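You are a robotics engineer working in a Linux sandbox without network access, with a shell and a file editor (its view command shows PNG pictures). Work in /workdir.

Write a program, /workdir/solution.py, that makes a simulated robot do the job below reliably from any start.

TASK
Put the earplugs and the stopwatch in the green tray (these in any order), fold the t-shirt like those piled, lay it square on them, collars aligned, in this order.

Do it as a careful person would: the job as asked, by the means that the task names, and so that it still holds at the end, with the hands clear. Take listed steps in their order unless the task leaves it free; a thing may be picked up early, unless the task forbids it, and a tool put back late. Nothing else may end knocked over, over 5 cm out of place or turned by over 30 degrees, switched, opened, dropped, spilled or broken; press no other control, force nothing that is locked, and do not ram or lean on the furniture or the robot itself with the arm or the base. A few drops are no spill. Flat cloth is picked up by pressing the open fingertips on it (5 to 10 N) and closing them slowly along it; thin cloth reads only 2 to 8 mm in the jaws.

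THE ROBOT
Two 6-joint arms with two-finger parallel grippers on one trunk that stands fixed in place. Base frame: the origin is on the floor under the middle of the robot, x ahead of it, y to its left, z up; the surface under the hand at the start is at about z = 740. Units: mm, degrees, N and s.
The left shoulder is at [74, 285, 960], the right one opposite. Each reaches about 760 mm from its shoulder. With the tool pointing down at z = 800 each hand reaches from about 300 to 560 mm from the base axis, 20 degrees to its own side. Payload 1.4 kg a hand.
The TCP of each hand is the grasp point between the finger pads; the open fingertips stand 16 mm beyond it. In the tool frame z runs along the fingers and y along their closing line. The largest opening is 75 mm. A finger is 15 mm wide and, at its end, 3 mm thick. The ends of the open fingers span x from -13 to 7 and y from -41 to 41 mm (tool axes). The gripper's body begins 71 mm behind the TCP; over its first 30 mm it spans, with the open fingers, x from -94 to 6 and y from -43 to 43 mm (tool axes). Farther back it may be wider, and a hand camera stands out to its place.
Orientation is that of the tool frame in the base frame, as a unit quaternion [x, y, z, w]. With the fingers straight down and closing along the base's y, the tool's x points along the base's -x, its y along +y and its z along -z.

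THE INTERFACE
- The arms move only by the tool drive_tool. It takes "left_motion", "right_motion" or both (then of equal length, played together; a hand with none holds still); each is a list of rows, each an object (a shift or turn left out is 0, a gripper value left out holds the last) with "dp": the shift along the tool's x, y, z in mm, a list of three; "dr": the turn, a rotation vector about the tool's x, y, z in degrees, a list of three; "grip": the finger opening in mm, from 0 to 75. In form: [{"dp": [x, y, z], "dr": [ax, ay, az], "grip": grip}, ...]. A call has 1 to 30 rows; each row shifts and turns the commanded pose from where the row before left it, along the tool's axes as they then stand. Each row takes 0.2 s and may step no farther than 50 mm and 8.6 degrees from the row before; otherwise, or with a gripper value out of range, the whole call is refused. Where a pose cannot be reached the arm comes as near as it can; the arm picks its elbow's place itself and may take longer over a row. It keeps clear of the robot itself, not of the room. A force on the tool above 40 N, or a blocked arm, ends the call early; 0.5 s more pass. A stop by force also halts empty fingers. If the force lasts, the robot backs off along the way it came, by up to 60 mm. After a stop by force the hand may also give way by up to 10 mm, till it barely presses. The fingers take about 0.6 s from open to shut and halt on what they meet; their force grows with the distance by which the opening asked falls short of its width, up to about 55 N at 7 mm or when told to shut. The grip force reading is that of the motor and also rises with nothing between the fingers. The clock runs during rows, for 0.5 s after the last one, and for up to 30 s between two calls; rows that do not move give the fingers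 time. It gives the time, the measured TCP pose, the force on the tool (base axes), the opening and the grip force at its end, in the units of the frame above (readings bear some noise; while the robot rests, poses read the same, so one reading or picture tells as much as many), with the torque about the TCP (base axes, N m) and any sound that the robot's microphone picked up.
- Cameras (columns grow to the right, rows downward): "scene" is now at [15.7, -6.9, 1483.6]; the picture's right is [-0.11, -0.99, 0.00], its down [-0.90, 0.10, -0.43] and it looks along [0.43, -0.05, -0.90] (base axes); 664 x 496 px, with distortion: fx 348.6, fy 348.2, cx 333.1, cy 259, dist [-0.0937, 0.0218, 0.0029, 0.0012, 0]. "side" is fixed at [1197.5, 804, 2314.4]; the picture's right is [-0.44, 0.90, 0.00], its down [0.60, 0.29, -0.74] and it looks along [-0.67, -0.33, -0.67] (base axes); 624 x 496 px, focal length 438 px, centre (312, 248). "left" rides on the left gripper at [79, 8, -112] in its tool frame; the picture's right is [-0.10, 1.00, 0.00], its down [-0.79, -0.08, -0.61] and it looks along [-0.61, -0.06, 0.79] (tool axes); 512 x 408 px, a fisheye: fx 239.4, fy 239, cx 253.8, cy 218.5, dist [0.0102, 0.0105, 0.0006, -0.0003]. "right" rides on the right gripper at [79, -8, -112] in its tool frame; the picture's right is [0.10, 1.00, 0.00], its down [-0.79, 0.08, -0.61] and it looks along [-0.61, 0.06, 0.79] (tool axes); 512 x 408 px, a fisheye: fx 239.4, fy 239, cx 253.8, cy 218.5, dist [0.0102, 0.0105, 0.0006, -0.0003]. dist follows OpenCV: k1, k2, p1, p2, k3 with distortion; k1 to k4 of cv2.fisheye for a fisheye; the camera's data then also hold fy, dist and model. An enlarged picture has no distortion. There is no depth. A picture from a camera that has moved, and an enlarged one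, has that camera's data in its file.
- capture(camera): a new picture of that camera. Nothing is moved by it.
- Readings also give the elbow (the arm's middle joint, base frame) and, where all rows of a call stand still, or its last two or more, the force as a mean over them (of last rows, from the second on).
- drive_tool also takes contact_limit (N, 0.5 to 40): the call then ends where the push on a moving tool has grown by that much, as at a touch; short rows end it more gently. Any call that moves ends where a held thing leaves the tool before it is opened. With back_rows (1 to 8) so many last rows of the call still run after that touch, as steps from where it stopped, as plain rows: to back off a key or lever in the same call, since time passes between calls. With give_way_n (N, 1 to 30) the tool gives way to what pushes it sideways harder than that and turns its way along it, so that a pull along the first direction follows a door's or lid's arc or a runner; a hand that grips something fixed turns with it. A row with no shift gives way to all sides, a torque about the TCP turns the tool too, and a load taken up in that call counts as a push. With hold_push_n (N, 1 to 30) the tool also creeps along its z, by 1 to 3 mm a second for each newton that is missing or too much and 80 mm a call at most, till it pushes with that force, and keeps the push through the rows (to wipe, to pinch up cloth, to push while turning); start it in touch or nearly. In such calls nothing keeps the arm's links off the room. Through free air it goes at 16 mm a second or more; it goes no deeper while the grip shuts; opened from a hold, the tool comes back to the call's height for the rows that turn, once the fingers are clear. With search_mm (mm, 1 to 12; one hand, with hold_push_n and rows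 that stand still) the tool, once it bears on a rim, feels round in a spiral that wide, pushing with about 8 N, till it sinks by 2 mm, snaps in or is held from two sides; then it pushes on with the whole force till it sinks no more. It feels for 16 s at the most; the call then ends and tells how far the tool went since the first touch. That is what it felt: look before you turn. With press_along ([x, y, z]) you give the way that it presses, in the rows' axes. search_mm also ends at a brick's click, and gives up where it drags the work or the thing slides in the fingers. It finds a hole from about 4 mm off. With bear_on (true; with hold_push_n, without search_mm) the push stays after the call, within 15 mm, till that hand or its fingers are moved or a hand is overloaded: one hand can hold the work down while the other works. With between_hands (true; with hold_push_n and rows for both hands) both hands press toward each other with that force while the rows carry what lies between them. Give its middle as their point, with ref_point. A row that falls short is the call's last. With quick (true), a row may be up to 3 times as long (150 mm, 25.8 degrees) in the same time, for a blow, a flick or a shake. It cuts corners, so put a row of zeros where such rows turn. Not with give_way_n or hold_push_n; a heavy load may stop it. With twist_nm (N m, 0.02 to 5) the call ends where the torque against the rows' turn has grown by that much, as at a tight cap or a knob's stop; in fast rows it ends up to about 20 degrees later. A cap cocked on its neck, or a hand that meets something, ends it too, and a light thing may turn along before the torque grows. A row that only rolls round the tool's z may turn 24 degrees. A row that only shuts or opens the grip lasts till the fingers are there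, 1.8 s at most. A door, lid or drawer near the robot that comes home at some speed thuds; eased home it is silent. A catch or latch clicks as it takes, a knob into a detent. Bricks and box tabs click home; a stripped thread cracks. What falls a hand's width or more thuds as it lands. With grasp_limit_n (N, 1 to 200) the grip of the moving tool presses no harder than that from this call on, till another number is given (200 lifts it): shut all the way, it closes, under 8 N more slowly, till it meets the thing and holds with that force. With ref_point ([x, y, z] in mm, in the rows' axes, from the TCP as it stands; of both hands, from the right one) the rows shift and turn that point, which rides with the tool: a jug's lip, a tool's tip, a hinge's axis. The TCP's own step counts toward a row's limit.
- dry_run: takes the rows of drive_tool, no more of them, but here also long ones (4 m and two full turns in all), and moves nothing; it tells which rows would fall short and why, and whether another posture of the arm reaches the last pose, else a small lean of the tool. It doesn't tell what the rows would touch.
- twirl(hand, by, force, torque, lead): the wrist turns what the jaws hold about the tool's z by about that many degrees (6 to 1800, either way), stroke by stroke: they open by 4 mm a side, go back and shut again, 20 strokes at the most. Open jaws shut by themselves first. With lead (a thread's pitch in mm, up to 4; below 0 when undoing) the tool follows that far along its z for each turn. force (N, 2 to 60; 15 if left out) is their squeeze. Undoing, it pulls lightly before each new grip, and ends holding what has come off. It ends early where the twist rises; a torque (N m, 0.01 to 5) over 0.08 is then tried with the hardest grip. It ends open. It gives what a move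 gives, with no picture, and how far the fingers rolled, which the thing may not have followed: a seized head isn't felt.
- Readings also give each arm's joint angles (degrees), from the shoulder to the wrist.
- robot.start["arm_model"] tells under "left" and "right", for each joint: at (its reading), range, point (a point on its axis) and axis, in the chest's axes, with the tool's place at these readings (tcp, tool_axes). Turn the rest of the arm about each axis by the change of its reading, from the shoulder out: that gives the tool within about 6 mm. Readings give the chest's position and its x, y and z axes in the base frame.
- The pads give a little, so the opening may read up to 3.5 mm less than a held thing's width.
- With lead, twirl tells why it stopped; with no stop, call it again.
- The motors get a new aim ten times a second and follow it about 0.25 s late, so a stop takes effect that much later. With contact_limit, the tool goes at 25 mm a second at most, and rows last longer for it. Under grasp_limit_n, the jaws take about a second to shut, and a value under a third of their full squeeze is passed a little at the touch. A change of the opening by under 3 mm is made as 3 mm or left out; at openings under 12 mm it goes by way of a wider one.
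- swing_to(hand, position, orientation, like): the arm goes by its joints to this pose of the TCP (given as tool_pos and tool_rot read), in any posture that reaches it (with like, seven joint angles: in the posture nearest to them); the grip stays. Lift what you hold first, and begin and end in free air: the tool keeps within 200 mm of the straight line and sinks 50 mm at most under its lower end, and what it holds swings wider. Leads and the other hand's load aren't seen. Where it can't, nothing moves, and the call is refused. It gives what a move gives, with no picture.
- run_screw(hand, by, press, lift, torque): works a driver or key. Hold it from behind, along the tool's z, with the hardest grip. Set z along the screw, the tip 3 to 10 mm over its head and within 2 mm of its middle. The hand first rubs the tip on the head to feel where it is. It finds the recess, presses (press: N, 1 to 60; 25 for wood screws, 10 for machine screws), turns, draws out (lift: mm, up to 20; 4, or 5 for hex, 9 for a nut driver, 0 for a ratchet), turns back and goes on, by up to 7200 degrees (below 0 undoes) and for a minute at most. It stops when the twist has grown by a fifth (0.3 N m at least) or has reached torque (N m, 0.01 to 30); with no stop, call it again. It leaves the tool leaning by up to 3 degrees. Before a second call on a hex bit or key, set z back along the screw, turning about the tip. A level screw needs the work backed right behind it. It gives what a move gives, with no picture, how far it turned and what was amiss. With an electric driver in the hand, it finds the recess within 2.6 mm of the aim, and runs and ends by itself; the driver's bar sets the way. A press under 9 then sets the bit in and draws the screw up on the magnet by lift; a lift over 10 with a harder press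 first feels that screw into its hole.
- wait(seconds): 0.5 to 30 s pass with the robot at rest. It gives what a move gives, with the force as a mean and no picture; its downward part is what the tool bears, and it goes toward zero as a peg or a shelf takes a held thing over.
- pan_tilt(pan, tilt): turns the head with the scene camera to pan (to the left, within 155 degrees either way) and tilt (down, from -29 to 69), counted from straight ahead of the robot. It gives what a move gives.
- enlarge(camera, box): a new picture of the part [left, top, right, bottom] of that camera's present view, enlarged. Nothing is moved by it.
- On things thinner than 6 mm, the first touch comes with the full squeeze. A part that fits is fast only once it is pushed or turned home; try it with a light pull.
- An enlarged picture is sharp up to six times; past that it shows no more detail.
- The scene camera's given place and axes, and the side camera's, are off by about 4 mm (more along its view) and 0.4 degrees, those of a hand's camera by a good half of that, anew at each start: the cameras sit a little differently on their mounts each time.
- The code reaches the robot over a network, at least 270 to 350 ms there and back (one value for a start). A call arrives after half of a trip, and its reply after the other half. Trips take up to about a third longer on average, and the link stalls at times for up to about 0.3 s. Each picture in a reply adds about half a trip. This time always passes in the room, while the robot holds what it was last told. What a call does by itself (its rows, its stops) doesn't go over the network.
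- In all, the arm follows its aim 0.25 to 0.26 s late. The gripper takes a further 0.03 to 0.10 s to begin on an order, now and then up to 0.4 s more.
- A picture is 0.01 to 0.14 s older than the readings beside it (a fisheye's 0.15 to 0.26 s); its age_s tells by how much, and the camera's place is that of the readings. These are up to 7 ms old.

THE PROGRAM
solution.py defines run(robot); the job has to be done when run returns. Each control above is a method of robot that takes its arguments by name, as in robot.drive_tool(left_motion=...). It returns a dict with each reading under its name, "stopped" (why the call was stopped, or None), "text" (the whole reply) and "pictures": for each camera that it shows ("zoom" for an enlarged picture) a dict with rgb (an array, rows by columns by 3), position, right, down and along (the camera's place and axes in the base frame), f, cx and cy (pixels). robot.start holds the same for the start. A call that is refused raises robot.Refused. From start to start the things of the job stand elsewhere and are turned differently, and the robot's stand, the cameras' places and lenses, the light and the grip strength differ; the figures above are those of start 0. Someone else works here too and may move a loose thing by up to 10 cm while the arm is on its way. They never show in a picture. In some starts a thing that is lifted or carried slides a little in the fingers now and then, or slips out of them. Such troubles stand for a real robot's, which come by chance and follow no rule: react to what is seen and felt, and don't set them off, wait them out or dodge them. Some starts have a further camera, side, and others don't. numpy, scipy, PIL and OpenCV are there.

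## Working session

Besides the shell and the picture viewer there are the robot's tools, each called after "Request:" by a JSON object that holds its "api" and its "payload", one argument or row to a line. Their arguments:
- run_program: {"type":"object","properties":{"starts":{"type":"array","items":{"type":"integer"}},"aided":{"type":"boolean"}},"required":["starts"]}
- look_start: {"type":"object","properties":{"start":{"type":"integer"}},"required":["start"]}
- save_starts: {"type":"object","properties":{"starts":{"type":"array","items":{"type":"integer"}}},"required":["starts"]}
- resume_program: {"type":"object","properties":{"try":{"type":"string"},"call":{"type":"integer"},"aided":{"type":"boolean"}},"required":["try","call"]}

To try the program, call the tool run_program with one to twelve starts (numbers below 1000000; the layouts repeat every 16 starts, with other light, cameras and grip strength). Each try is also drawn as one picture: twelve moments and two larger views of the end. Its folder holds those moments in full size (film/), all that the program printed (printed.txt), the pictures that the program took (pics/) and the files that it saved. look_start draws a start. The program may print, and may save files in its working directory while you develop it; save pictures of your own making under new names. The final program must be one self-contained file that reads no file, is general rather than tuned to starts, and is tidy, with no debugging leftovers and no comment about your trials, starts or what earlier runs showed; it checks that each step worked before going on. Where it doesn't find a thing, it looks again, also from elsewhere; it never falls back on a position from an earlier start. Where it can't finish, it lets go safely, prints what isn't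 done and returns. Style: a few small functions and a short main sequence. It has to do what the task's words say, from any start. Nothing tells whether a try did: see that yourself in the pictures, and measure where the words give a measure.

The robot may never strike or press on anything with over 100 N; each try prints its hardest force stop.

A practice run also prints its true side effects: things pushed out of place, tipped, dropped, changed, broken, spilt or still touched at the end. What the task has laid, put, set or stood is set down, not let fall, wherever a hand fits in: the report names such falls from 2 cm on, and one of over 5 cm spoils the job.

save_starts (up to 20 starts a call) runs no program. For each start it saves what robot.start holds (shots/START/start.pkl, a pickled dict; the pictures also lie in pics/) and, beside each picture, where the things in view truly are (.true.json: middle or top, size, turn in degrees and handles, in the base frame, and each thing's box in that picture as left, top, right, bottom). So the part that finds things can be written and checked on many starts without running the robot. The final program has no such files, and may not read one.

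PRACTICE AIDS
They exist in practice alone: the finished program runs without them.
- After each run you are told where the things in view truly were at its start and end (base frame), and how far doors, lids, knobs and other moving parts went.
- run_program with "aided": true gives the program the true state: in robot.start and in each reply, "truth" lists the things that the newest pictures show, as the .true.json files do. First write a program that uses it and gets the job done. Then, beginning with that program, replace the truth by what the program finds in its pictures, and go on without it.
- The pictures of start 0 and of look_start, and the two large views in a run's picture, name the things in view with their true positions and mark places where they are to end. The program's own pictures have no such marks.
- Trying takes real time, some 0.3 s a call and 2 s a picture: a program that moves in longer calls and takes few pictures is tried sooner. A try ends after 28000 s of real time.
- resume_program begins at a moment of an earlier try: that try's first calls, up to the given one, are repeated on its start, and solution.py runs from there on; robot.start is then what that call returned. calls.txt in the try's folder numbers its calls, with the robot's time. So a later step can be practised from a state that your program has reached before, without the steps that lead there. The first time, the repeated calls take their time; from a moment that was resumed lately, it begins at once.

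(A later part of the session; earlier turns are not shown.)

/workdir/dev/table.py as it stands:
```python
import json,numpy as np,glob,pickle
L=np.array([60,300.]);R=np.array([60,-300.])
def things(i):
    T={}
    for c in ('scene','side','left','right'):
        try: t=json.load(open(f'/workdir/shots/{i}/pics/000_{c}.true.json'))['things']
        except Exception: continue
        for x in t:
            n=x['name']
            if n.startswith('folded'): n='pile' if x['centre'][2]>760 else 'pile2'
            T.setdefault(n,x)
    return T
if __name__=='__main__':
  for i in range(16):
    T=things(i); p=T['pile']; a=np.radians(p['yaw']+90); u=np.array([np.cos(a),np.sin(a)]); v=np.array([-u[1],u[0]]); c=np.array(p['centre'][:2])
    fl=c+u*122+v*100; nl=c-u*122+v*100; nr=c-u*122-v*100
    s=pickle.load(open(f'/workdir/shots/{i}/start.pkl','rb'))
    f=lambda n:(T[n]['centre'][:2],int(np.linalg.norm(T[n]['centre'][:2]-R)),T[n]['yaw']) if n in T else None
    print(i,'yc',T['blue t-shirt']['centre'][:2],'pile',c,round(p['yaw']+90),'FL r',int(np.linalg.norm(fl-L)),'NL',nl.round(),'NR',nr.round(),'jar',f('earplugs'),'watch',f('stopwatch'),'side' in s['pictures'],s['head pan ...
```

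Request:
{"api": "run_program", "payload": {
  "starts": [0,4,9,2,7,3,13,12,6,5,15,11],
  "aided": true
}}

```text
start 0: the program ran to its end; ended at 113 s after 51 calls; force stops 0; side effects: none; picture: runs/012_start0/film.png
truly, at the start (base frame, mm): earplugs middle [576.0, -532.0, 762.0], turned -110.0 degrees; odds tray top [505.0, 320.0, 744.0], turned 0.0 degrees; stopwatch middle [500.0, -392.0, 750.0], turned 13.0 degrees; blue t-shirt middle [444.0, -70.0, 742.0], its own corners (two of the hem, then the upper outer ends) [[191.0, -261.0, 742.0], [178.0, 103.0, 742.0], [561.0, 209.0, 743.0], [580.0, -340.0, 743.0]], the middle of its top edge [668.0, -62.0, 742.0], 100% lying open; folded blue t-shirt middle [303.0, -453.0, 771.0], turned -89.0 degrees; folded blue t-shirt middle [312.0, -460.0, 750.0], turned -91.0 degrees; green tray middle [505.0, 320.0, 757.0], turned 0.0 degrees
truly, at the end (base frame, mm): earplugs middle [576.0, -532.0, 762.0], turned -110.0 degrees; odds tray top [505.0, 320.0, 744.0], turned 0.0 degrees; stopwatch middle [500.0, -392.0, 750.0], turned 13.0 degrees; blue t-shirt middle [292.0, -448.0, 798.0], its own corners (two of the hem, then the upper outer ends) [[445.0, -316.0, 748.0], [341.0, -485.0, 783.0], [238.0, -543.0, 783.0], [278.0, -357.0, 789.0]], the middle of its top edge [347.0, -439.0, 799.0], 27% lying open; folded blue t-shirt middle [303.0, -453.0, 771.0], turned -89.0 degrees; folded blue t-shirt middle [312.0, -460.0, 750.0], turned -91.0 degrees; green tray middle [505.0, 320.0, 757.0], turned 0.0 degrees
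fold=102 du=10 high=0.55 second=100 more=12 height=0.8 sweep=0 bite=24 down=42 taut=6 turn=25
len 503 span 276 l y29 l13 t27 e -3 3 1 at 0 0 -1 F 13 | gap 4.4 end y-17 l38 t-30 0 -1 7 3.9 |
edge 94 1.0 9 l y-1 l38 t-3 e -3 4 0 at 3 -5 6 F 12 | r y175 l8 t153 e 9 -13 2 at 1 5 8 F 16 | gap 3.0 3.5 pull -13.0 259.0 moved 272 end y-7 l51 t-16 -2 -7 9 3.0 | y140 l40 t123 2 2 0 3.2 |
strip 176 1.9 -2.6 5 25 top 667 off 29 REG 0.55 REG 0.29 l y-0 l42 t-2 e 0 7 -2 at 4 -2 4 F 10 | r y4 l42 t4 e 0 0 0 at 6 3 5 F 9 | gap 3.5 3.5 over y-78 l107 t-41 1 -2 -6 3.0 | y1 l65 t1 -1 2 -2 3.5 | end y-11 l74 t-53 -9 -9 18 3.0 | y1 l39 t28 -4 3 -3 3.5 |

start 4: the program ran to its end; ended at 115 s after 51 calls; force stops 0; side effects: none; picture: runs/012_start4/film.png
truly, at the start (base frame, mm): earplugs middle [573.0, -492.0, 762.0], turned 88.0 degrees; odds tray top [505.0, 370.0, 744.0], turned 0.0 degrees; stopwatch middle [549.0, -407.0, 750.0], turned 6.0 degrees; blue t-shirt middle [444.0, -20.0, 742.0], its own corners (two of the hem, then the upper outer ends) [[191.0, -211.0, 742.0], [178.0, 153.0, 742.0], [561.0, 259.0, 743.0], [580.0, -290.0, 743.0]], the middle of its top edge [668.0, -12.0, 742.0], 100% lying open; folded blue t-shirt middle [306.0, -377.0, 771.0], turned -85.0 degrees; folded blue t-shirt middle [320.0, -381.0, 750.0], turned -87.0 degrees
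truly, at the end (base frame, mm): earplugs middle [573.0, -492.0, 762.0], turned 88.0 degrees; odds tray top [505.0, 370.0, 744.0], turned 0.0 degrees; stopwatch middle [549.0, -407.0, 750.0], turned 6.0 degrees; blue t-shirt middle [263.0, -391.0, 794.0], its own corners (two of the hem, then the upper outer ends) [[401.0, -323.0, 794.0], [343.0, -490.0, 789.0], [242.0, -488.0, 790.0], [198.0, -322.0, 792.0]], the middle of its top edge [397.0, -351.0, 784.0], 28% lying open; folded blue t-shirt middle [306.0, -376.0, 771.0], turned -84.0 degrees; folded blue t-shirt middle [320.0, -379.0, 750.0], turned -87.0 degrees; green tray middle [505.0, 370.0, 757.0], turned 0.0 degrees; plug-on coil middle [162.0, -960.0, 753.0], turned -90.0 degrees; plug-on coil middle [162.0, -1015.0, 753.0], turned -82.0 degrees
fold=102 du=14 high=0.55 second=100 more=12 height=0.8 sweep=0.7 bite=34 down=42 taut=6 turn=25
len 504 span 276 l y30 l10 t26 e 2 -2 5 at 2 1 2 F 14 | gap 4.2 end y-15 l29 t-31 -6 2 -1 3.9 |
edge 95 2.1 4 l y1 l31 t-1 e -2 1 5 at 4 -2 3 F 12 | r y174 l3 t-142 e 1 13 12 at 3 2 11 F 16 | gap 4.2 4.2 pull -18.0 213.0 moved 198 end y-9 l48 t-28 -1 -4 4 3.7 | y144 l21 t130 0 -4 0 3.6 |
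strip 180 4.6 3.5 5 19 top 671 off 21 REG 0.58 l y-0 l42 t-1 e 5 -1 3 at 1 -1 0 F 10 | r y4 l41 t3 e 10 7 6 at -3 -2 -5 F 10 | gap 4.9 4.2 over y-59 l104 t-33 -2 -4 -12 4.2 | y5 l64 t5 0 -3 -5 4.1 | end y3 l55 t-42 -6 -5 3 4.1 | y5 l39 t32 -5 1 1 4.1 |

start 9: the program ran to its end; ended at 106 s after 50 calls; force stops 0; side effects: lab tee is still touched; picture: runs/012_start9/film.png
truly, at the start (base frame, mm): earplugs middle [708.0, -242.0, 762.0], turned -101.0 degrees; odds tray top [505.0, 470.0, 744.0], turned 0.0 degrees; stopwatch middle [533.0, -452.0, 750.0], turned 119.0 degrees; blue t-shirt middle [444.0, 80.0, 742.0], its own corners (two of the hem, then the upper outer ends) [[191.0, -111.0, 742.0], [178.0, 253.0, 742.0], [561.0, 359.0, 743.0], [580.0, -190.0, 743.0]], the middle of its top edge [668.0, 88.0, 742.0], 100% lying open; folded blue t-shirt middle [307.0, -261.0, 771.0], turned -84.0 degrees; folded blue t-shirt middle [321.0, -264.0, 750.0], turned -87.0 degrees; plug-on coil middle [162.0, -860.0, 753.0], turned -90.0 degrees
truly, at the end (base frame, mm): earplugs middle [708.0, -242.0, 762.0], turned -101.0 degrees; odds tray top [505.0, 470.0, 744.0], turned 0.0 degrees; stopwatch middle [533.0, -452.0, 750.0], turned 119.0 degrees; blue t-shirt middle [251.0, -245.0, 792.0], its own corners (two of the hem, then the upper outer ends) [[265.0, -96.0, 749.0], [377.0, -278.0, 783.0], [261.0, -373.0, 749.0], [200.0, -187.0, 789.0]], the middle of its top edge [392.0, -252.0, 784.0], 29% lying open; plug-on coil middle [162.0, -860.0, 753.0], turned -90.0 degrees; green tray middle [505.0, 470.0, 757.0], turned 0.0 degrees; plug-on coil middle [162.0, -915.0, 753.0], turned -82.0 degrees; folded blue t-shirt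 middle [307.0, -261.0, 771.0], turned -84.0 degrees; folded blue t-shirt middle [321.0, -264.0, 750.0], turned -87.0 degrees; plug-on coil middle [162.0, -973.0, 753.0], turned -96.0 degrees
fold=102 du=10 high=0.55 second=108 more=12 height=0.8 sweep=0.7 bite=24 down=42 taut=6 turn=25
len 503 span 275 l y31 l3 t54 e -7 -1 6 at 5 -2 3 F 11 | gap 4.2 end y-13 l19 t-30 1 -1 8 4.0 |
edge 80 1.2 4 l y2 l18 t-27 e 0 -6 10 at 0 1 3 F 15 | r y-37 l24 t140 e 1 -20 -1 at -4 -2 -1 F 10 | gap 4.0 3.6 pull -5.0 122.0 moved 120 end y1 l34 t-16 -5 -3 3 3.8 | y-41 l22 t104 1 -1 0 3.4 |
strip 175 -1.8 -4.8 1 4 top 668 off -7 REG 0.52 l y-7 l39 t-6 e 7 -17 6 at -5 2 -11 F 8 | r y-4 l39 t-2 e -5 0 -7 at 2 1 -1 F 11 | gap 3.4 4.0 over y5 l77 t-16 -1 -3 -9 3.1 | y6 l64 t6 3 1 -5 3.8 | end y6 l54 t-41 -4 -3 -3 3.1 | y6 l38 t33 -7 1 -5 3.8 |

start 2: the program ran to its end; ended at 113 s after 51 calls; force stops 0; side effects: none; picture: runs/012_start2/film.png
truly, at the start (base frame, mm): earplugs middle [679.0, -493.0, 762.0], turned -138.0 degrees; odds tray top [505.0, 320.0, 744.0], turned 0.0 degrees; stopwatch middle [545.0, -482.0, 750.0], turned -63.0 degrees; blue t-shirt middle [444.0, -70.0, 742.0], its own corners (two of the hem, then the upper outer ends) [[191.0, -261.0, 742.0], [178.0, 103.0, 742.0], [561.0, 209.0, 743.0], [580.0, -340.0, 743.0]], the middle of its top edge [668.0, -62.0, 742.0], 100% lying open; folded blue t-shirt middle [316.0, -426.0, 771.0], turned -98.0 degrees; folded blue t-shirt middle [325.0, -442.0, 750.0], turned -101.0 degrees
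truly, at the end (base frame, mm): earplugs middle [679.0, -493.0, 762.0], turned -138.0 degrees; odds tray top [505.0, 320.0, 744.0], turned 0.0 degrees; stopwatch middle [545.0, -482.0, 750.0], turned -63.0 degrees; blue t-shirt middle [280.0, -402.0, 789.0], its own corners (two of the hem, then the upper outer ends) [[394.0, -300.0, 759.0], [375.0, -489.0, 783.0], [244.0, -532.0, 744.0], [242.0, -379.0, 793.0]], the middle of its top edge [405.0, -438.0, 783.0], 32% lying open; folded blue t-shirt middle [317.0, -425.0, 771.0], turned -98.0 degrees; folded blue t-shirt middle [325.0, -440.0, 750.0], turned -100.0 degrees; green tray middle [505.0, 320.0, 757.0], turned 0.0 degrees
fold=102 du=14 high=0.55 second=108 more=12 height=1 sweep=0 bite=34 down=42 taut=6 turn=25
len 504 span 278 l y31 l11 t38 e -1 3 4 at 1 1 0 F 11 | gap 3.7 end y-16 l35 t-30 -7 5 -5 3.4 |
edge 90 1.3 3 l y-2 l35 t-2 e -4 1 9 at 1 -2 2 F 10 | r y170 l8 t158 e 3 -3 4 at 2 4 6 F 14 | gap 3.7 3.7 pull -11.0 258.0 moved 284 end y-9 l47 t-22 -6 -1 0 3.7 | y145 l33 t123 1 -2 -1 3.4 |
strip 193 2.3 3.2 1 4 top 665 off 1 REG 0.56 REG 0.5 l y-2 l34 t-4 e 5 -5 1 at -2 0 -8 F 9 | r y6 l43 t7 e -1 4 -2 at 3 2 1 F 10 | gap 3.7 3.4 over y-74 l106 t-42 3 1 -5 3.7 | y-7 l65 t-7 0 2 1 3.4 | end y-17 l64 t-56 -2 1 -1 3.7 | y-8 l39 t18 -3 0 -3 3.4 |

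start 7: the program ran to its end; ended at 115 s after 54 calls; force stops 0; side effects: lab tee is still touched; picture: runs/012_start7/film.png
truly, at the start (base frame, mm): earplugs middle [561.0, -399.0, 762.0], turned 136.0 degrees; odds tray top [505.0, 370.0, 744.0], turned 0.0 degrees; stopwatch middle [697.0, -322.0, 750.0], turned 90.0 degrees; blue t-shirt middle [444.0, -20.0, 742.0], its own corners (two of the hem, then the upper outer ends) [[191.0, -211.0, 742.0], [178.0, 153.0, 742.0], [561.0, 259.0, 743.0], [580.0, -290.0, 743.0]], the middle of its top edge [668.0, -12.0, 742.0], 100% lying open; folded blue t-shirt middle [303.0, -379.0, 771.0], turned -80.0 degrees; folded blue t-shirt middle [316.0, -377.0, 750.0], turned -82.0 degrees
truly, at the end (base frame, mm): earplugs middle [561.0, -399.0, 762.0], turned 136.0 degrees; odds tray top [505.0, 370.0, 744.0], turned 0.0 degrees; stopwatch middle [697.0, -322.0, 750.0], turned 90.0 degrees; blue t-shirt middle [248.0, -370.0, 793.0], its own corners (two of the hem, then the upper outer ends) [[356.0, -252.0, 784.0], [361.0, -508.0, 749.0], [208.0, -441.0, 793.0], [202.0, -336.0, 787.0]], the middle of its top edge [345.0, -340.0, 788.0], 28% lying open; folded blue t-shirt middle [303.0, -379.0, 771.0], turned -80.0 degrees; folded blue t-shirt middle [316.0, -377.0, 750.0], turned -82.0 degrees; green tray middle [505.0, 370.0, 757.0], turned 0.0 degrees; plug-on coil middle [162.0, -960.0, 753.0], turned -90.0 degrees
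fold=102 du=10 high=0.55 second=100 more=12 height=1 sweep=0 bite=34 down=54 taut=6 turn=25
len 504 span 276 l y30 l9 t33 e -1 2 8 at 4 0 4 F 10 | gap 4.4 end y-15 l29 t-30 -3 2 2 4.1 |
edge 89 1.5 4 STOP press None ["righthed as far as the arm can: row 4 (row 4: the arm would meet the robot's body; short by 5.0 mm and 1.0 degrees)"]
l y1 l32 t-4 e -4 5 7 at 3 -2 2 F 10 | r y176 l13 t149 e 16 -11 3 at -2 1 8 F 13 | gap 4.1 4.4 STOP pull None ["righted as far as the arm can: row 4 (row 4: the arm would meet the robot's body; short by 10.0 mm and 1.0 degrees)"]
STOP pull None ["righted as far as the arm can: row 2 (row 2: the arm would meet the robot's body; short by 10.0 mm and 1.0 degrees)"]
STOP pull None ["righted as far as the arm can: row 5 (row 5: the arm would meet the robot's body; short by 20.0 mm and 3.0 degrees)"]
pull -14.0 205.0 moved 195 end y-7 l40 t-19 -12 4 12 3.7 | y143 l36 t137 -6 -4 -3 4.1 |
strip 184 5.7 0.9 2 1 top 659 off 7 REG 0.39 l y3 l35 t-0 e 5 -2 3 at 3 -4 -2 F 6 | r y3 l36 t3 e 0 0 0 at 4 2 6 F 13 | gap 4.1 4.1 over y-40 l98 t-24 -25 3 -6 3.7 | y9 l62 t9 6 8 -6 4.1 | STOP ahead None ["left  as far as the arm can: row 10 (row 10: the arm would meet the robot's body; short by 16.0 mm and 3.0 degrees)"]
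STOP ahead None ["left ed as far as the arm can: row 1 (row 1: the arm would meet the robot's body; short by 27.0 mm and 7.0 degrees)"]
end y-11 l57 t-54 -59 -3 54 3.7 | y9 l36 t33 -34 -5 23 3.7 |

start 3: the program ran to its end; ended at 108 s after 54 calls; force stops 0; side effects: lab tee is still touched; picture: runs/012_start3/film.png
truly, at the start (base frame, mm): earplugs middle [624.0, -451.0, 762.0], turned -145.0 degrees; odds tray top [505.0, 470.0, 744.0], turned 0.0 degrees; stopwatch middle [536.0, -267.0, 750.0], turned 127.0 degrees; blue t-shirt middle [444.0, 80.0, 742.0], its own corners (two of the hem, then the upper outer ends) [[191.0, -111.0, 742.0], [178.0, 253.0, 742.0], [561.0, 359.0, 743.0], [580.0, -190.0, 743.0]], the middle of its top edge [668.0, 88.0, 742.0], 100% lying open; folded blue t-shirt middle [308.0, -247.0, 771.0], turned -92.0 degrees; folded blue t-shirt middle [317.0, -258.0, 750.0], turned -95.0 degrees; plug-on coil middle [162.0, -860.0, 753.0], turned -90.0 degrees
truly, at the end (base frame, mm): earplugs middle [624.0, -451.0, 762.0], turned -145.0 degrees; odds tray top [505.0, 470.0, 744.0], turned 0.0 degrees; stopwatch middle [536.0, -267.0, 750.0], turned 127.0 degrees; blue t-shirt middle [243.0, -243.0, 792.0], its own corners (two of the hem, then the upper outer ends) [[448.0, -161.0, 798.0], [335.0, -295.0, 783.0], [198.0, -325.0, 789.0], [240.0, -181.0, 790.0]], the middle of its top edge [272.0, -243.0, 787.0], 33% lying open; plug-on coil middle [162.0, -860.0, 753.0], turned -90.0 degrees; green tray middle [505.0, 470.0, 757.0], turned 0.0 degrees; plug-on coil middle [162.0, -915.0, 753.0], turned -82.0 degrees; folded blue t-shirt middle [308.0, -247.0, 771.0], turned -92.0 degrees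; folded blue t-shirt middle [317.0, -258.0, 750.0], turned -95.0 degrees; plug-on coil middle [162.0, -973.0, 753.0], turned -96.0 degrees
fold=102 du=14 high=0.55 second=100 more=12 height=1 sweep=0.7 bite=24 down=54 taut=6 turn=25
len 497 span 272 l y32 l13 t18 e -2 -14 -1 at 2 1 -1 F 9 | gap 3.1 end y-12 l18 t-27 -5 1 -3 3.1 |
edge 80 -5.4 29 l y-5 l27 t-10 e -7 -5 -7 at -1 1 -3 F 8 | r y-48 l33 t130 e 8 -6 0 at 3 1 1 F 9 | gap 3.9 3.5 pull 0.0 107.0 moved 87 end y-7 l34 t-20 -4 -1 -1 3.9 | y-41 l20 t112 -5 -3 -3 2.7 |
strip 174 -0.6 4.8 106 6 top 648 off 26 REG 0.12 REG 0.43 l y2 l34 t2 e 0 0 0 at 4 -2 5 F 12 | r y1 l34 t2 e 5 -7 -5 at 0 0 -3 F 10 | gap 3.9 3.5 over y-3 l78 t-25 0 -2 -6 3.5 | y-2 l63 t-2 3 -1 -8 3.5 | STOP ahead None ["righted as far as the arm can: row 2 (row 2: the arm would meet the robot's body; short by 15.0 mm and 1.0 degrees)"]
STOP ahead None ["righted as far as the arm can: row 1 (row 1: the arm would meet the robot's body; short by 28.0 mm and 2.0 degrees)"]
STOP ahead None ["righted as far as the arm can: row 1 (row 1: the arm would meet the robot's body; short by 26.0 mm and 2.0 degrees)"]
STOP ahead None ["righted as far as the arm can: row 1 (row 1: the arm would meet the robot's body; short by 27.0 mm and 2.0 degrees)"]
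STOP ahead None ["righted as far as the arm can: row 1 (row 1: the arm would meet the robot's body; short by 26.0 mm and 2.0 degrees)"]
end y-2 l56 t-46 -122 -8 117 3.5 | y-2 l39 t1 -165 9 186 3.5 |

start 13: the program ran to its end; ended at 116 s after 51 calls; force stops 0; side effects: none; picture: runs/012_start13/film.png
truly, at the start (base frame, mm): earplugs middle [772.0, -371.0, 762.0], turned 26.0 degrees; odds tray top [505.0, 320.0, 744.0], turned 0.0 degrees; stopwatch middle [550.0, -468.0, 750.0], turned -4.0 degrees; blue t-shirt middle [444.0, -70.0, 742.0], its own corners (two of the hem, then the upper outer ends) [[191.0, -261.0, 742.0], [178.0, 103.0, 742.0], [561.0, 209.0, 743.0], [580.0, -340.0, 743.0]], the middle of its top edge [668.0, -62.0, 742.0], 100% lying open; folded blue t-shirt middle [327.0, -453.0, 771.0], turned -91.0 degrees; folded blue t-shirt middle [336.0, -462.0, 750.0], turned -94.0 degrees; green tray middle [505.0, 320.0, 757.0], turned 0.0 degrees
truly, at the end (base frame, mm): earplugs middle [772.0, -371.0, 762.0], turned 26.0 degrees; odds tray top [505.0, 320.0, 744.0], turned 0.0 degrees; stopwatch middle [550.0, -468.0, 750.0], turned -4.0 degrees; blue t-shirt middle [287.0, -435.0, 794.0], its own corners (two of the hem, then the upper outer ends) [[384.0, -345.0, 772.0], [368.0, -524.0, 789.0], [268.0, -509.0, 790.0], [215.0, -387.0, 784.0]], the middle of its top edge [416.0, -444.0, 783.0], 29% lying open; folded blue t-shirt middle [327.0, -453.0, 771.0], turned -91.0 degrees; folded blue t-shirt middle [336.0, -462.0, 750.0], turned -94.0 degrees; green tray middle [505.0, 320.0, 757.0], turned 0.0 degrees; plug-on coil middle [162.0, -1010.0, 753.0], turned -90.0 degrees
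fold=106 du=10 high=0.55 second=108 more=12 height=0.8 sweep=0.7 bite=34 down=54 taut=6 turn=25
len 502 span 274 l y29 l13 t31 e -5 -3 3 at 2 1 0 F 12 | gap 3.6 end y-17 l34 t-28 -5 3 -2 3.6 |
edge 93 1.3 6 l y-8 l32 t-8 e -7 0 1 at 4 -1 1 F 11 | r y170 l10 t169 e 3 -6 4 at 1 4 6 F 14 | gap 4.0 2.8 pull -7.0 257.0 moved 281 end y-12 l50 t-21 -2 -3 3 4.0 | y142 l36 t119 2 1 -3 2.4 |
strip 190 -0.2 2.3 1 5 top 675 off 17 REG 0.29 l y-4 l38 t-7 e 5 -8 -8 at -5 1 -10 F 8 | r y1 l40 t1 e 0 0 0 at -2 0 -4 F 10 | gap 4.0 3.6 over y-74 l108 t-40 -2 -1 0 3.6 | y-1 l65 t-1 -1 2 0 3.6 | end y-18 l70 t-53 -8 -5 7 3.6 | y-0 l39 t25 -1 -1 -2 3.6 |

start 12: the program ran to its end; ended at 114 s after 53 calls; force stops 0; side effects: lab tee is still touched; picture: runs/012_start12/film.png
truly, at the start (base frame, mm): earplugs middle [708.0, -354.0, 762.0], turned -62.0 degrees; odds tray top [505.0, 370.0, 744.0], turned 0.0 degrees; stopwatch middle [534.0, -364.0, 750.0], turned -90.0 degrees; blue t-shirt middle [444.0, -20.0, 742.0], its own corners (two of the hem, then the upper outer ends) [[191.0, -211.0, 742.0], [178.0, 153.0, 742.0], [561.0, 259.0, 743.0], [580.0, -290.0, 743.0]], the middle of its top edge [668.0, -12.0, 742.0], 100% lying open; folded blue t-shirt middle [297.0, -413.0, 771.0], turned -94.0 degrees; folded blue t-shirt middle [306.0, -425.0, 750.0], turned -96.0 degrees; green tray middle [505.0, 370.0, 757.0], turned 0.0 degrees
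truly, at the end (base frame, mm): earplugs middle [708.0, -354.0, 762.0], turned -62.0 degrees; odds tray top [505.0, 370.0, 744.0], turned 0.0 degrees; stopwatch middle [534.0, -364.0, 750.0], turned -90.0 degrees; blue t-shirt middle [234.0, -405.0, 791.0], its own corners (two of the hem, then the upper outer ends) [[379.0, -300.0, 773.0], [347.0, -524.0, 791.0], [211.0, -497.0, 791.0], [200.0, -293.0, 756.0]], the middle of its top edge [322.0, -395.0, 788.0], 30% lying open; folded blue t-shirt middle [297.0, -413.0, 771.0], turned -94.0 degrees; folded blue t-shirt middle [306.0, -425.0, 750.0], turned -96.0 degrees; green tray middle [505.0, 370.0, 757.0], turned 0.0 degrees; plug-on coil middle [162.0, -960.0, 753.0], turned -90.0 degrees
fold=106 du=14 high=0.55 second=108 more=12 height=0.8 sweep=0 bite=24 down=54 taut=6 turn=25
len 501 span 272 l y31 l11 t23 e 2 3 2 at 1 -1 0 F 12 | gap 4.1 end y-14 l27 t-28 -7 3 -5 3.7 |
edge 97 5.3 4 STOP press None ["righthed as far as the arm can: row 4 (row 4: the arm would meet the robot's body; short by 8.0 mm and 1.0 degrees)"]
l y-3 l27 t-7 e -4 11 -1 at 2 -3 1 F 12 | r y173 l16 t157 e 9 -2 -3 at 0 2 5 F 9 | gap 5.2 4.4 STOP pull None ["righted as far as the arm can: row 6 (row 6: the arm would meet the robot's body; short by 12.0 mm and 1.0 degrees)"]
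STOP pull None ["righted as far as the arm can: row 3 (row 3: the arm would meet the robot's body; short by 25.0 mm and 2.0 degrees)"]
pull -9.0 196.0 moved 186 end y-10 l49 t-24 -16 -1 14 5.2 | y135 l30 t104 -6 -3 -2 4.1 |
strip 189 8.3 5.9 2 2 top 676 off 12 REG 0.33 REG 0.45 l y7 l42 t7 e 0 0 0 at 4 -2 3 F 8 | r y8 l40 t9 e 3 7 -9 at -1 -1 -7 F 10 | gap 4.1 3.7 over y-80 l109 t-45 -37 3 -2 3.7 | y-4 l62 t-4 7 7 -5 3.7 | STOP ahead None ["left ed as far as the arm can: row 9 (row 9: the arm would meet the robot's body; short by 22.0 mm and 3.0 degrees)"]
STOP ahead None ["left ed as far as the arm can: row 1 (row 1: the arm would meet the robot's body; short by 24.0 mm and 4.0 degrees)"]
end y-29 l63 t-62 -90 11 73 3.7 | y-5 l36 t16 -55 4 46 3.7 |

start 6: the program ran to its end; ended at 108 s after 50 calls; force stops 0; side effects: none; picture: runs/012_start6/film.png
truly, at the start (base frame, mm): earplugs middle [702.0, -249.0, 762.0], turned -159.0 degrees; odds tray top [505.0, 470.0, 744.0], turned 0.0 degrees; stopwatch middle [543.0, -313.0, 750.0], turned -127.0 degrees; blue t-shirt middle [444.0, 80.0, 742.0], its own corners (two of the hem, then the upper outer ends) [[191.0, -111.0, 742.0], [178.0, 253.0, 742.0], [561.0, 359.0, 743.0], [580.0, -190.0, 743.0]], the middle of its top edge [668.0, 88.0, 742.0], 100% lying open; folded blue t-shirt middle [312.0, -266.0, 771.0], turned -88.0 degrees; folded blue t-shirt middle [322.0, -273.0, 750.0], turned -90.0 degrees
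truly, at the end (base frame, mm): earplugs middle [702.0, -249.0, 762.0], turned -159.0 degrees; odds tray top [505.0, 470.0, 744.0], turned 0.0 degrees; stopwatch middle [543.0, -313.0, 750.0], turned -127.0 degrees; blue t-shirt middle [266.0, -273.0, 791.0], its own corners (two of the hem, then the upper outer ends) [[400.0, -184.0, 793.0], [286.0, -375.0, 767.0], [226.0, -307.0, 786.0], [211.0, -194.0, 794.0]], the middle of its top edge [399.0, -243.0, 783.0], 31% lying open; plug-on coil middle [162.0, -860.0, 753.0], turned -90.0 degrees; green tray middle [505.0, 470.0, 757.0], turned 0.0 degrees; plug-on coil middle [162.0, -915.0, 753.0], turned -82.0 degrees; plug-on coil middle [162.0, -973.0, 753.0], turned -96.0 degrees; folded blue t-shirt middle [312.0, -266.0, 771.0], turned -88.0 degrees; folded blue t-shirt middle [322.0, -273.0, 750.0], turned -90.0 degrees
fold=106 du=10 high=0.55 second=100 more=12 height=0.8 sweep=0 bite=24 down=42 taut=6 turn=25
len 505 span 278 l y32 l10 t30 e -1 2 5 at 1 0 2 F 13 | gap 4.6 end y-13 l17 t-24 -5 2 1 4.2 |
edge 95 1.1 4 l y2 l21 t-1 e -3 1 6 at 4 -1 4 F 10 | r y-36 l25 t145 e 7 5 3 at -1 2 5 F 11 | gap 4.2 4.2 pull -13.0 106.0 moved 93 end y-1 l38 t-20 -5 -2 1 3.8 | y-37 l19 t104 -3 -3 -2 3.8 |
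strip 184 3.4 5.2 12 13 top 656 off 18 REG 0.57 l y5 l41 t1 e 7 -6 1 at 0 -3 -3 F 9 | r y5 l36 t4 e 8 4 0 at -2 -1 -6 F 9 | gap 4.2 3.4 over y-4 l81 t-21 1 -5 -9 3.8 | y2 l64 t2 2 -1 -5 3.4 | end y2 l55 t-44 -3 -2 3 3.4 | y2 l38 t30 -8 2 -5 3.4 |

start 5: the program ran to its end; ended at 111 s after 51 calls; force stops 0; side effects: none; picture: runs/012_start5/film.png
truly, at the start (base frame, mm): earplugs middle [577.0, -360.0, 762.0], turned -34.0 degrees; odds tray top [555.0, 370.0, 744.0], turned 0.0 degrees; stopwatch middle [571.0, -466.0, 750.0], turned -107.0 degrees; blue t-shirt middle [494.0, -20.0, 742.0], its own corners (two of the hem, then the upper outer ends) [[241.0, -211.0, 742.0], [228.0, 153.0, 742.0], [611.0, 259.0, 743.0], [630.0, -290.0, 743.0]], the middle of its top edge [718.0, -12.0, 742.0], 100% lying open; folded blue t-shirt middle [360.0, -378.0, 771.0], turned -95.0 degrees; folded blue t-shirt middle [369.0, -391.0, 750.0], turned -98.0 degrees
truly, at the end (base frame, mm): earplugs middle [577.0, -360.0, 762.0], turned -34.0 degrees; odds tray top [555.0, 370.0, 744.0], turned 0.0 degrees; stopwatch middle [571.0, -466.0, 750.0], turned -107.0 degrees; blue t-shirt middle [297.0, -370.0, 786.0], its own corners (two of the hem, then the upper outer ends) [[385.0, -314.0, 786.0], [384.0, -488.0, 773.0], [269.0, -419.0, 786.0], [279.0, -321.0, 791.0]], the middle of its top edge [431.0, -389.0, 783.0], 31% lying open; folded blue t-shirt middle [360.0, -378.0, 771.0], turned -95.0 degrees; folded blue t-shirt middle [369.0, -391.0, 750.0], turned -98.0 degrees; plug-on coil middle [212.0, -960.0, 753.0], turned -90.0 degrees; green tray middle [555.0, 370.0, 757.0], turned 0.0 degrees
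fold=106 du=14 high=0.55 second=100 more=12 height=1 sweep=0.7 bite=34 down=42 taut=6 turn=25
len 506 span 277 l y30 l21 t36 e -3 -7 15 at 4 -1 5 F 11 | gap 3.1 end y-13 l40 t-20 -4 2 -3 2.9 |
edge 81 -0.6 4 REG 0.15 l y-5 l45 t-7 e 0 0 0 at -10 1 -19 F 7 | r y177 l21 t-2 e 5 -12 1 at 1 2 7 F 13 | gap 4.0 3.4 STOP pull None ["rightd as far as the arm can: row 12 (row 12: the arm would meet the robot's body; short by 3.0 mm and 0.0 degrees)"]
pull -77.0 205.0 moved 193 end y-8 l43 t-10 -13 -3 9 3.8 | y146 l36 t135 -1 -1 -2 3.1 |
strip 187 -1.0 -5.4 2 4 top 655 off -11 REG 0.55 l y-3 l38 t-3 e 12 -11 7 at 7 -7 -10 F 4 | r y-2 l34 t-4 e 4 3 -3 at 3 3 -5 F 15 | gap 4.6 4.0 over y-74 l107 t-41 -33 -3 -11 4.2 | y-3 l61 t-3 19 18 -16 3.8 | end y-10 l57 t-51 -11 4 9 4.2 | y-5 l35 t23 -9 4 -11 3.4 |

start 15: the program ran to its end; ended at 112 s after 54 calls; force stops 0; side effects: none; picture: runs/012_start15/film.png
truly, at the start (base frame, mm): earplugs middle [689.0, -348.0, 762.0], turned 107.0 degrees; odds tray top [505.0, 470.0, 744.0], turned 0.0 degrees; stopwatch middle [464.0, -489.0, 750.0], turned 71.0 degrees; blue t-shirt middle [444.0, 80.0, 742.0], its own corners (two of the hem, then the upper outer ends) [[191.0, -111.0, 742.0], [178.0, 253.0, 742.0], [561.0, 359.0, 743.0], [580.0, -190.0, 743.0]], the middle of its top edge [668.0, 88.0, 742.0], 100% lying open; folded blue t-shirt middle [335.0, -284.0, 771.0], turned -107.0 degrees; folded blue t-shirt middle [341.0, -295.0, 750.0], turned -110.0 degrees; plug-on coil middle [162.0, -860.0, 753.0], turned -90.0 degrees; plug-on coil middle [162.0, -915.0, 753.0], turned -82.0 degrees
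truly, at the end (base frame, mm): earplugs middle [689.0, -348.0, 762.0], turned 107.0 degrees; odds tray top [505.0, 470.0, 744.0], turned 0.0 degrees; stopwatch middle [464.0, -489.0, 750.0], turned 71.0 degrees; blue t-shirt middle [298.0, -268.0, 789.0], its own corners (two of the hem, then the upper outer ends) [[414.0, -155.0, 742.0], [337.0, -398.0, 770.0], [294.0, -395.0, 779.0], [273.0, -187.0, 788.0]], the middle of its top edge [427.0, -321.0, 783.0], 35% lying open; green tray middle [505.0, 470.0, 757.0], turned 0.0 degrees; plug-on coil middle [162.0, -860.0, 753.0], turned -90.0 degrees; plug-on coil middle [162.0, -915.0, 753.0], turned -82.0 degrees; folded blue t-shirt middle [335.0, -284.0, 771.0], turned -107.0 degrees; folded blue t-shirt middle [341.0, -295.0, 750.0], turned -110.0 degrees; plug-on coil middle [162.0, -973.0, 753.0], turned -96.0 degrees
fold=106 du=10 high=0.55 second=108 more=12 height=1 sweep=0.7 bite=24 down=42 taut=6 turn=25
len 501 span 275 l y29 l11 t40 e 6 3 5 at 1 2 1 F 10 | gap 3.0 end y-15 l16 t-17 -4 0 1 2.8 |
edge 92 1.3 4 l y-0 l19 t-1 e -2 4 6 at 3 0 1 F 12 | r y-35 l28 t143 e 10 -4 4 at -1 3 5 F 11 | gap 3.9 3.0 pull -10.0 107.0 moved 96 end y-4 l39 t-24 -9 0 -2 3.9 | y-30 l19 t123 -3 -1 1 3.0 |
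strip 200 1.9 7.1 1 6 top 650 off -21 l y4 l40 t2 e 8 -5 7 at -2 -1 0 F 12 | r y3 l34 t6 e 0 -1 0 at 3 1 -1 F 10 | gap 4.1 4.6 over y-41 l91 t-39 -2 1 2 3.9 | y-17 l64 t-17 3 -1 -6 4.4 | STOP ahead None ["righted as far as the arm can: row 2 (row 2: the arm would meet the robot's body; short by 22.0 mm and 2.0 degrees)"]
STOP ahead None ["righted as far as the arm can: row 1 (row 1: the arm would meet the robot's body; short by 26.0 mm and 2.0 degrees)"]
STOP ahead None ["righted as far as the arm can: row 1 (row 1: the arm would meet the robot's body; short by 29.0 mm and 2.0 degrees)"]
STOP ahead None ["righted as far as the arm can: row 1 (row 1: the arm would meet the robot's body; short by 26.0 mm and 2.0 degrees)"]
end y-17 l53 t-63 1 -4 -4 3.9 | y-19 l39 t8 10 -6 1 4.1 |

start 11: the program ran to its end; ended at 114 s after 50 calls; force stops 0; side effects: none; picture: runs/012_start11/film.png
truly, at the start (base frame, mm): earplugs middle [555.0, -331.0, 762.0], turned -1.0 degrees; odds tray top [555.0, 470.0, 744.0], turned 0.0 degrees; stopwatch middle [561.0, -462.0, 750.0], turned 17.0 degrees; blue t-shirt middle [494.0, 80.0, 742.0], its own corners (two of the hem, then the upper outer ends) [[241.0, -111.0, 742.0], [228.0, 253.0, 742.0], [611.0, 359.0, 743.0], [630.0, -190.0, 743.0]], the middle of its top edge [718.0, 88.0, 742.0], 100% lying open; folded blue t-shirt middle [347.0, -315.0, 771.0], turned -96.0 degrees; folded blue t-shirt middle [356.0, -328.0, 750.0], turned -98.0 degrees; plug-on coil middle [212.0, -860.0, 753.0], turned -90.0 degrees
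truly, at the end (base frame, mm): earplugs middle [555.0, -331.0, 762.0], turned -1.0 degrees; odds tray top [555.0, 470.0, 744.0], turned 0.0 degrees; stopwatch middle [561.0, -462.0, 750.0], turned 17.0 degrees; blue t-shirt middle [292.0, -315.0, 788.0], its own corners (two of the hem, then the upper outer ends) [[430.0, -207.0, 787.0], [353.0, -466.0, 751.0], [253.0, -412.0, 786.0], [250.0, -215.0, 790.0]], the middle of its top edge [425.0, -318.0, 783.0], 32% lying open; plug-on coil middle [212.0, -860.0, 753.0], turned -90.0 degrees; plug-on coil middle [212.0, -915.0, 753.0], turned -82.0 degrees; green tray middle [555.0, 470.0, 757.0], turned 0.0 degrees; folded blue t-shirt middle [347.0, -315.0, 771.0], turned -96.0 degrees; folded blue t-shirt middle [356.0, -328.0, 750.0], turned -98.0 degrees; plug-on coil middle [212.0, -973.0, 753.0], turned -96.0 degrees; plug-on coil middle [212.0, -1028.0, 753.0], turned -86.0 degrees
fold=106 du=14 high=0.55 second=108 more=12 height=1 sweep=0 bite=34 down=42 taut=6 turn=25
len 506 span 279 l y31 l25 t32 e 10 0 5 at 1 2 0 F 10 | gap 3.6 end y-13 l30 t-14 -5 3 -2 3.4 |
edge 95 2.7 4 l y0 l35 t-1 e 4 0 8 at 3 0 3 F 11 | r y17 l31 t18 e -5 7 12 at 2 5 7 F 11 | gap 3.1 2.5 pull -85.0 114.0 moved 110 end y-4 l43 t-10 -2 -2 2 3.1 | y54 l33 t78 -2 2 1 2.2 |
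strip 199 8.0 7.4 1 5 top 661 off 8 REG 0.57 l y3 l39 t-2 e 16 -5 11 at 1 -3 4 F 12 | r y8 l35 t8 e 11 -6 3 at -1 -1 -8 F 10 | gap 3.9 3.4 over y-35 l92 t-30 0 -3 -11 3.9 | y-5 l64 t-5 2 0 -9 3.4 | end y-7 l55 t-53 -4 -4 5 3.9 | y-6 l39 t20 -6 4 -2 3.4 |
```

```bash
cd /workdir/dev; ls; cat piles.py; cat seq.py; python3 piles.py 012 6 260 0 4 9 2 7 3 13 12 6 5 15 11
```

```text
_last.py
_t.py
an1.py
an2.py
an3.py
calib.py
calib2.py
calib3.py
calib4.py
calib5.py
calib6.py
cam.py
chk.sh
comp.py
core.py
core0.py
core1.py
core2.py
core3.py
e1.py
e10.py
e2.py
e3.py
e4.py
e5.py
e7.py
e8.py
e9.py
fake.py
fake2.py
fake3.py
fake4.py
kin.py
lib.py
mont.py
p1.py
piles.py
see.py
see1.py
seq.py
t1.py
table.py
tops.py
"""plan views of the last zoom at the pile: RUN COLS SIZE starts..."""
import sys,glob,cv2,numpy as np
sys.path.insert(0,'/workdir/dev')
from cam import load,project
from table import things
from tops import tile
def view(f,i,size,z=797):
    p=things(i%16)['pile']; a=np.radians(p['yaw']+90); u=np.array([np.cos(a),np.sin(a)]); v=np.array([-u[1],u[0]]); c=np.array(p['centre'][:2])
    g=np.linspace(190,-190,size); A,B=np.meshgrid(g,g,indexing='ij'); xy=c+A[...,None]*u+B[...,None]*v
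    pic=load(f); uv=project(pic,np.dstack([xy,0*A+z])).astype(np.float32)
    im=cv2.remap(pic['rgb'],uv[...,0],uv[...,1],cv2.INTER_CUBIC)[:,:,::-1]
    im=np.clip((im/255.)**.7*280,0,255).astype(np.uint8).copy(); s=size/380
    cv2.rectangle(im,(int(82.5*s),int(68*s)),(int(297.5*s),int(312*s)),(0,0,255),1)
    cv2.putText(im,f.split('/')[-3][4:],(3,12),0,.45,(0,0,200)); return im
if __name__=='__main__':
    tile([view(sorted(glob.glob(f'/workdir/runs/{sys.argv[1]}_start{s}/pics/*_zoom.png'))[-1],int(s),int(sys.argv[3])) for s in sys.argv[4:]],int(sys.argv[2]))
"""plan views of the scene looks: RUN COLS SIZE idx,idx starts... (scene zooms only)"""
import sys,glob,json,numpy as np
sys.path.insert(0,'/workdir/dev')
from tops import view,tile
def zooms(run,s,cam='scene'):
    fs=sorted(glob.glob(f'/workdir/runs/{run}_start{s}/pics/*_zoom.png'))
    pos=lambda f:json.load(open(f[:-3]+'json'))['position']
    kind=lambda p:'side' if p[2]>2000 else 'scene' if p[2]>1400 else 'hand'
    return [f for f in fs if kind(pos(f))==cam]
if __name__=='__main__':
    run,cols,size,idx=sys.argv[1],int(sys.argv[2]),int(sys.argv[3]),[int(x) for x in sys.argv[4].split(',')]
    ims=[]
    for s in sys.argv[5:]:
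        fs=zooms(run,s)
        ims+=[view(fs[k],int(s),size,box=(170,740,-285,285),lines=k<3) if -len(fs)<=k<len(fs) else np.zeros((size,size,3),np.uint8) for k in idx]
    tile(ims,cols)
```

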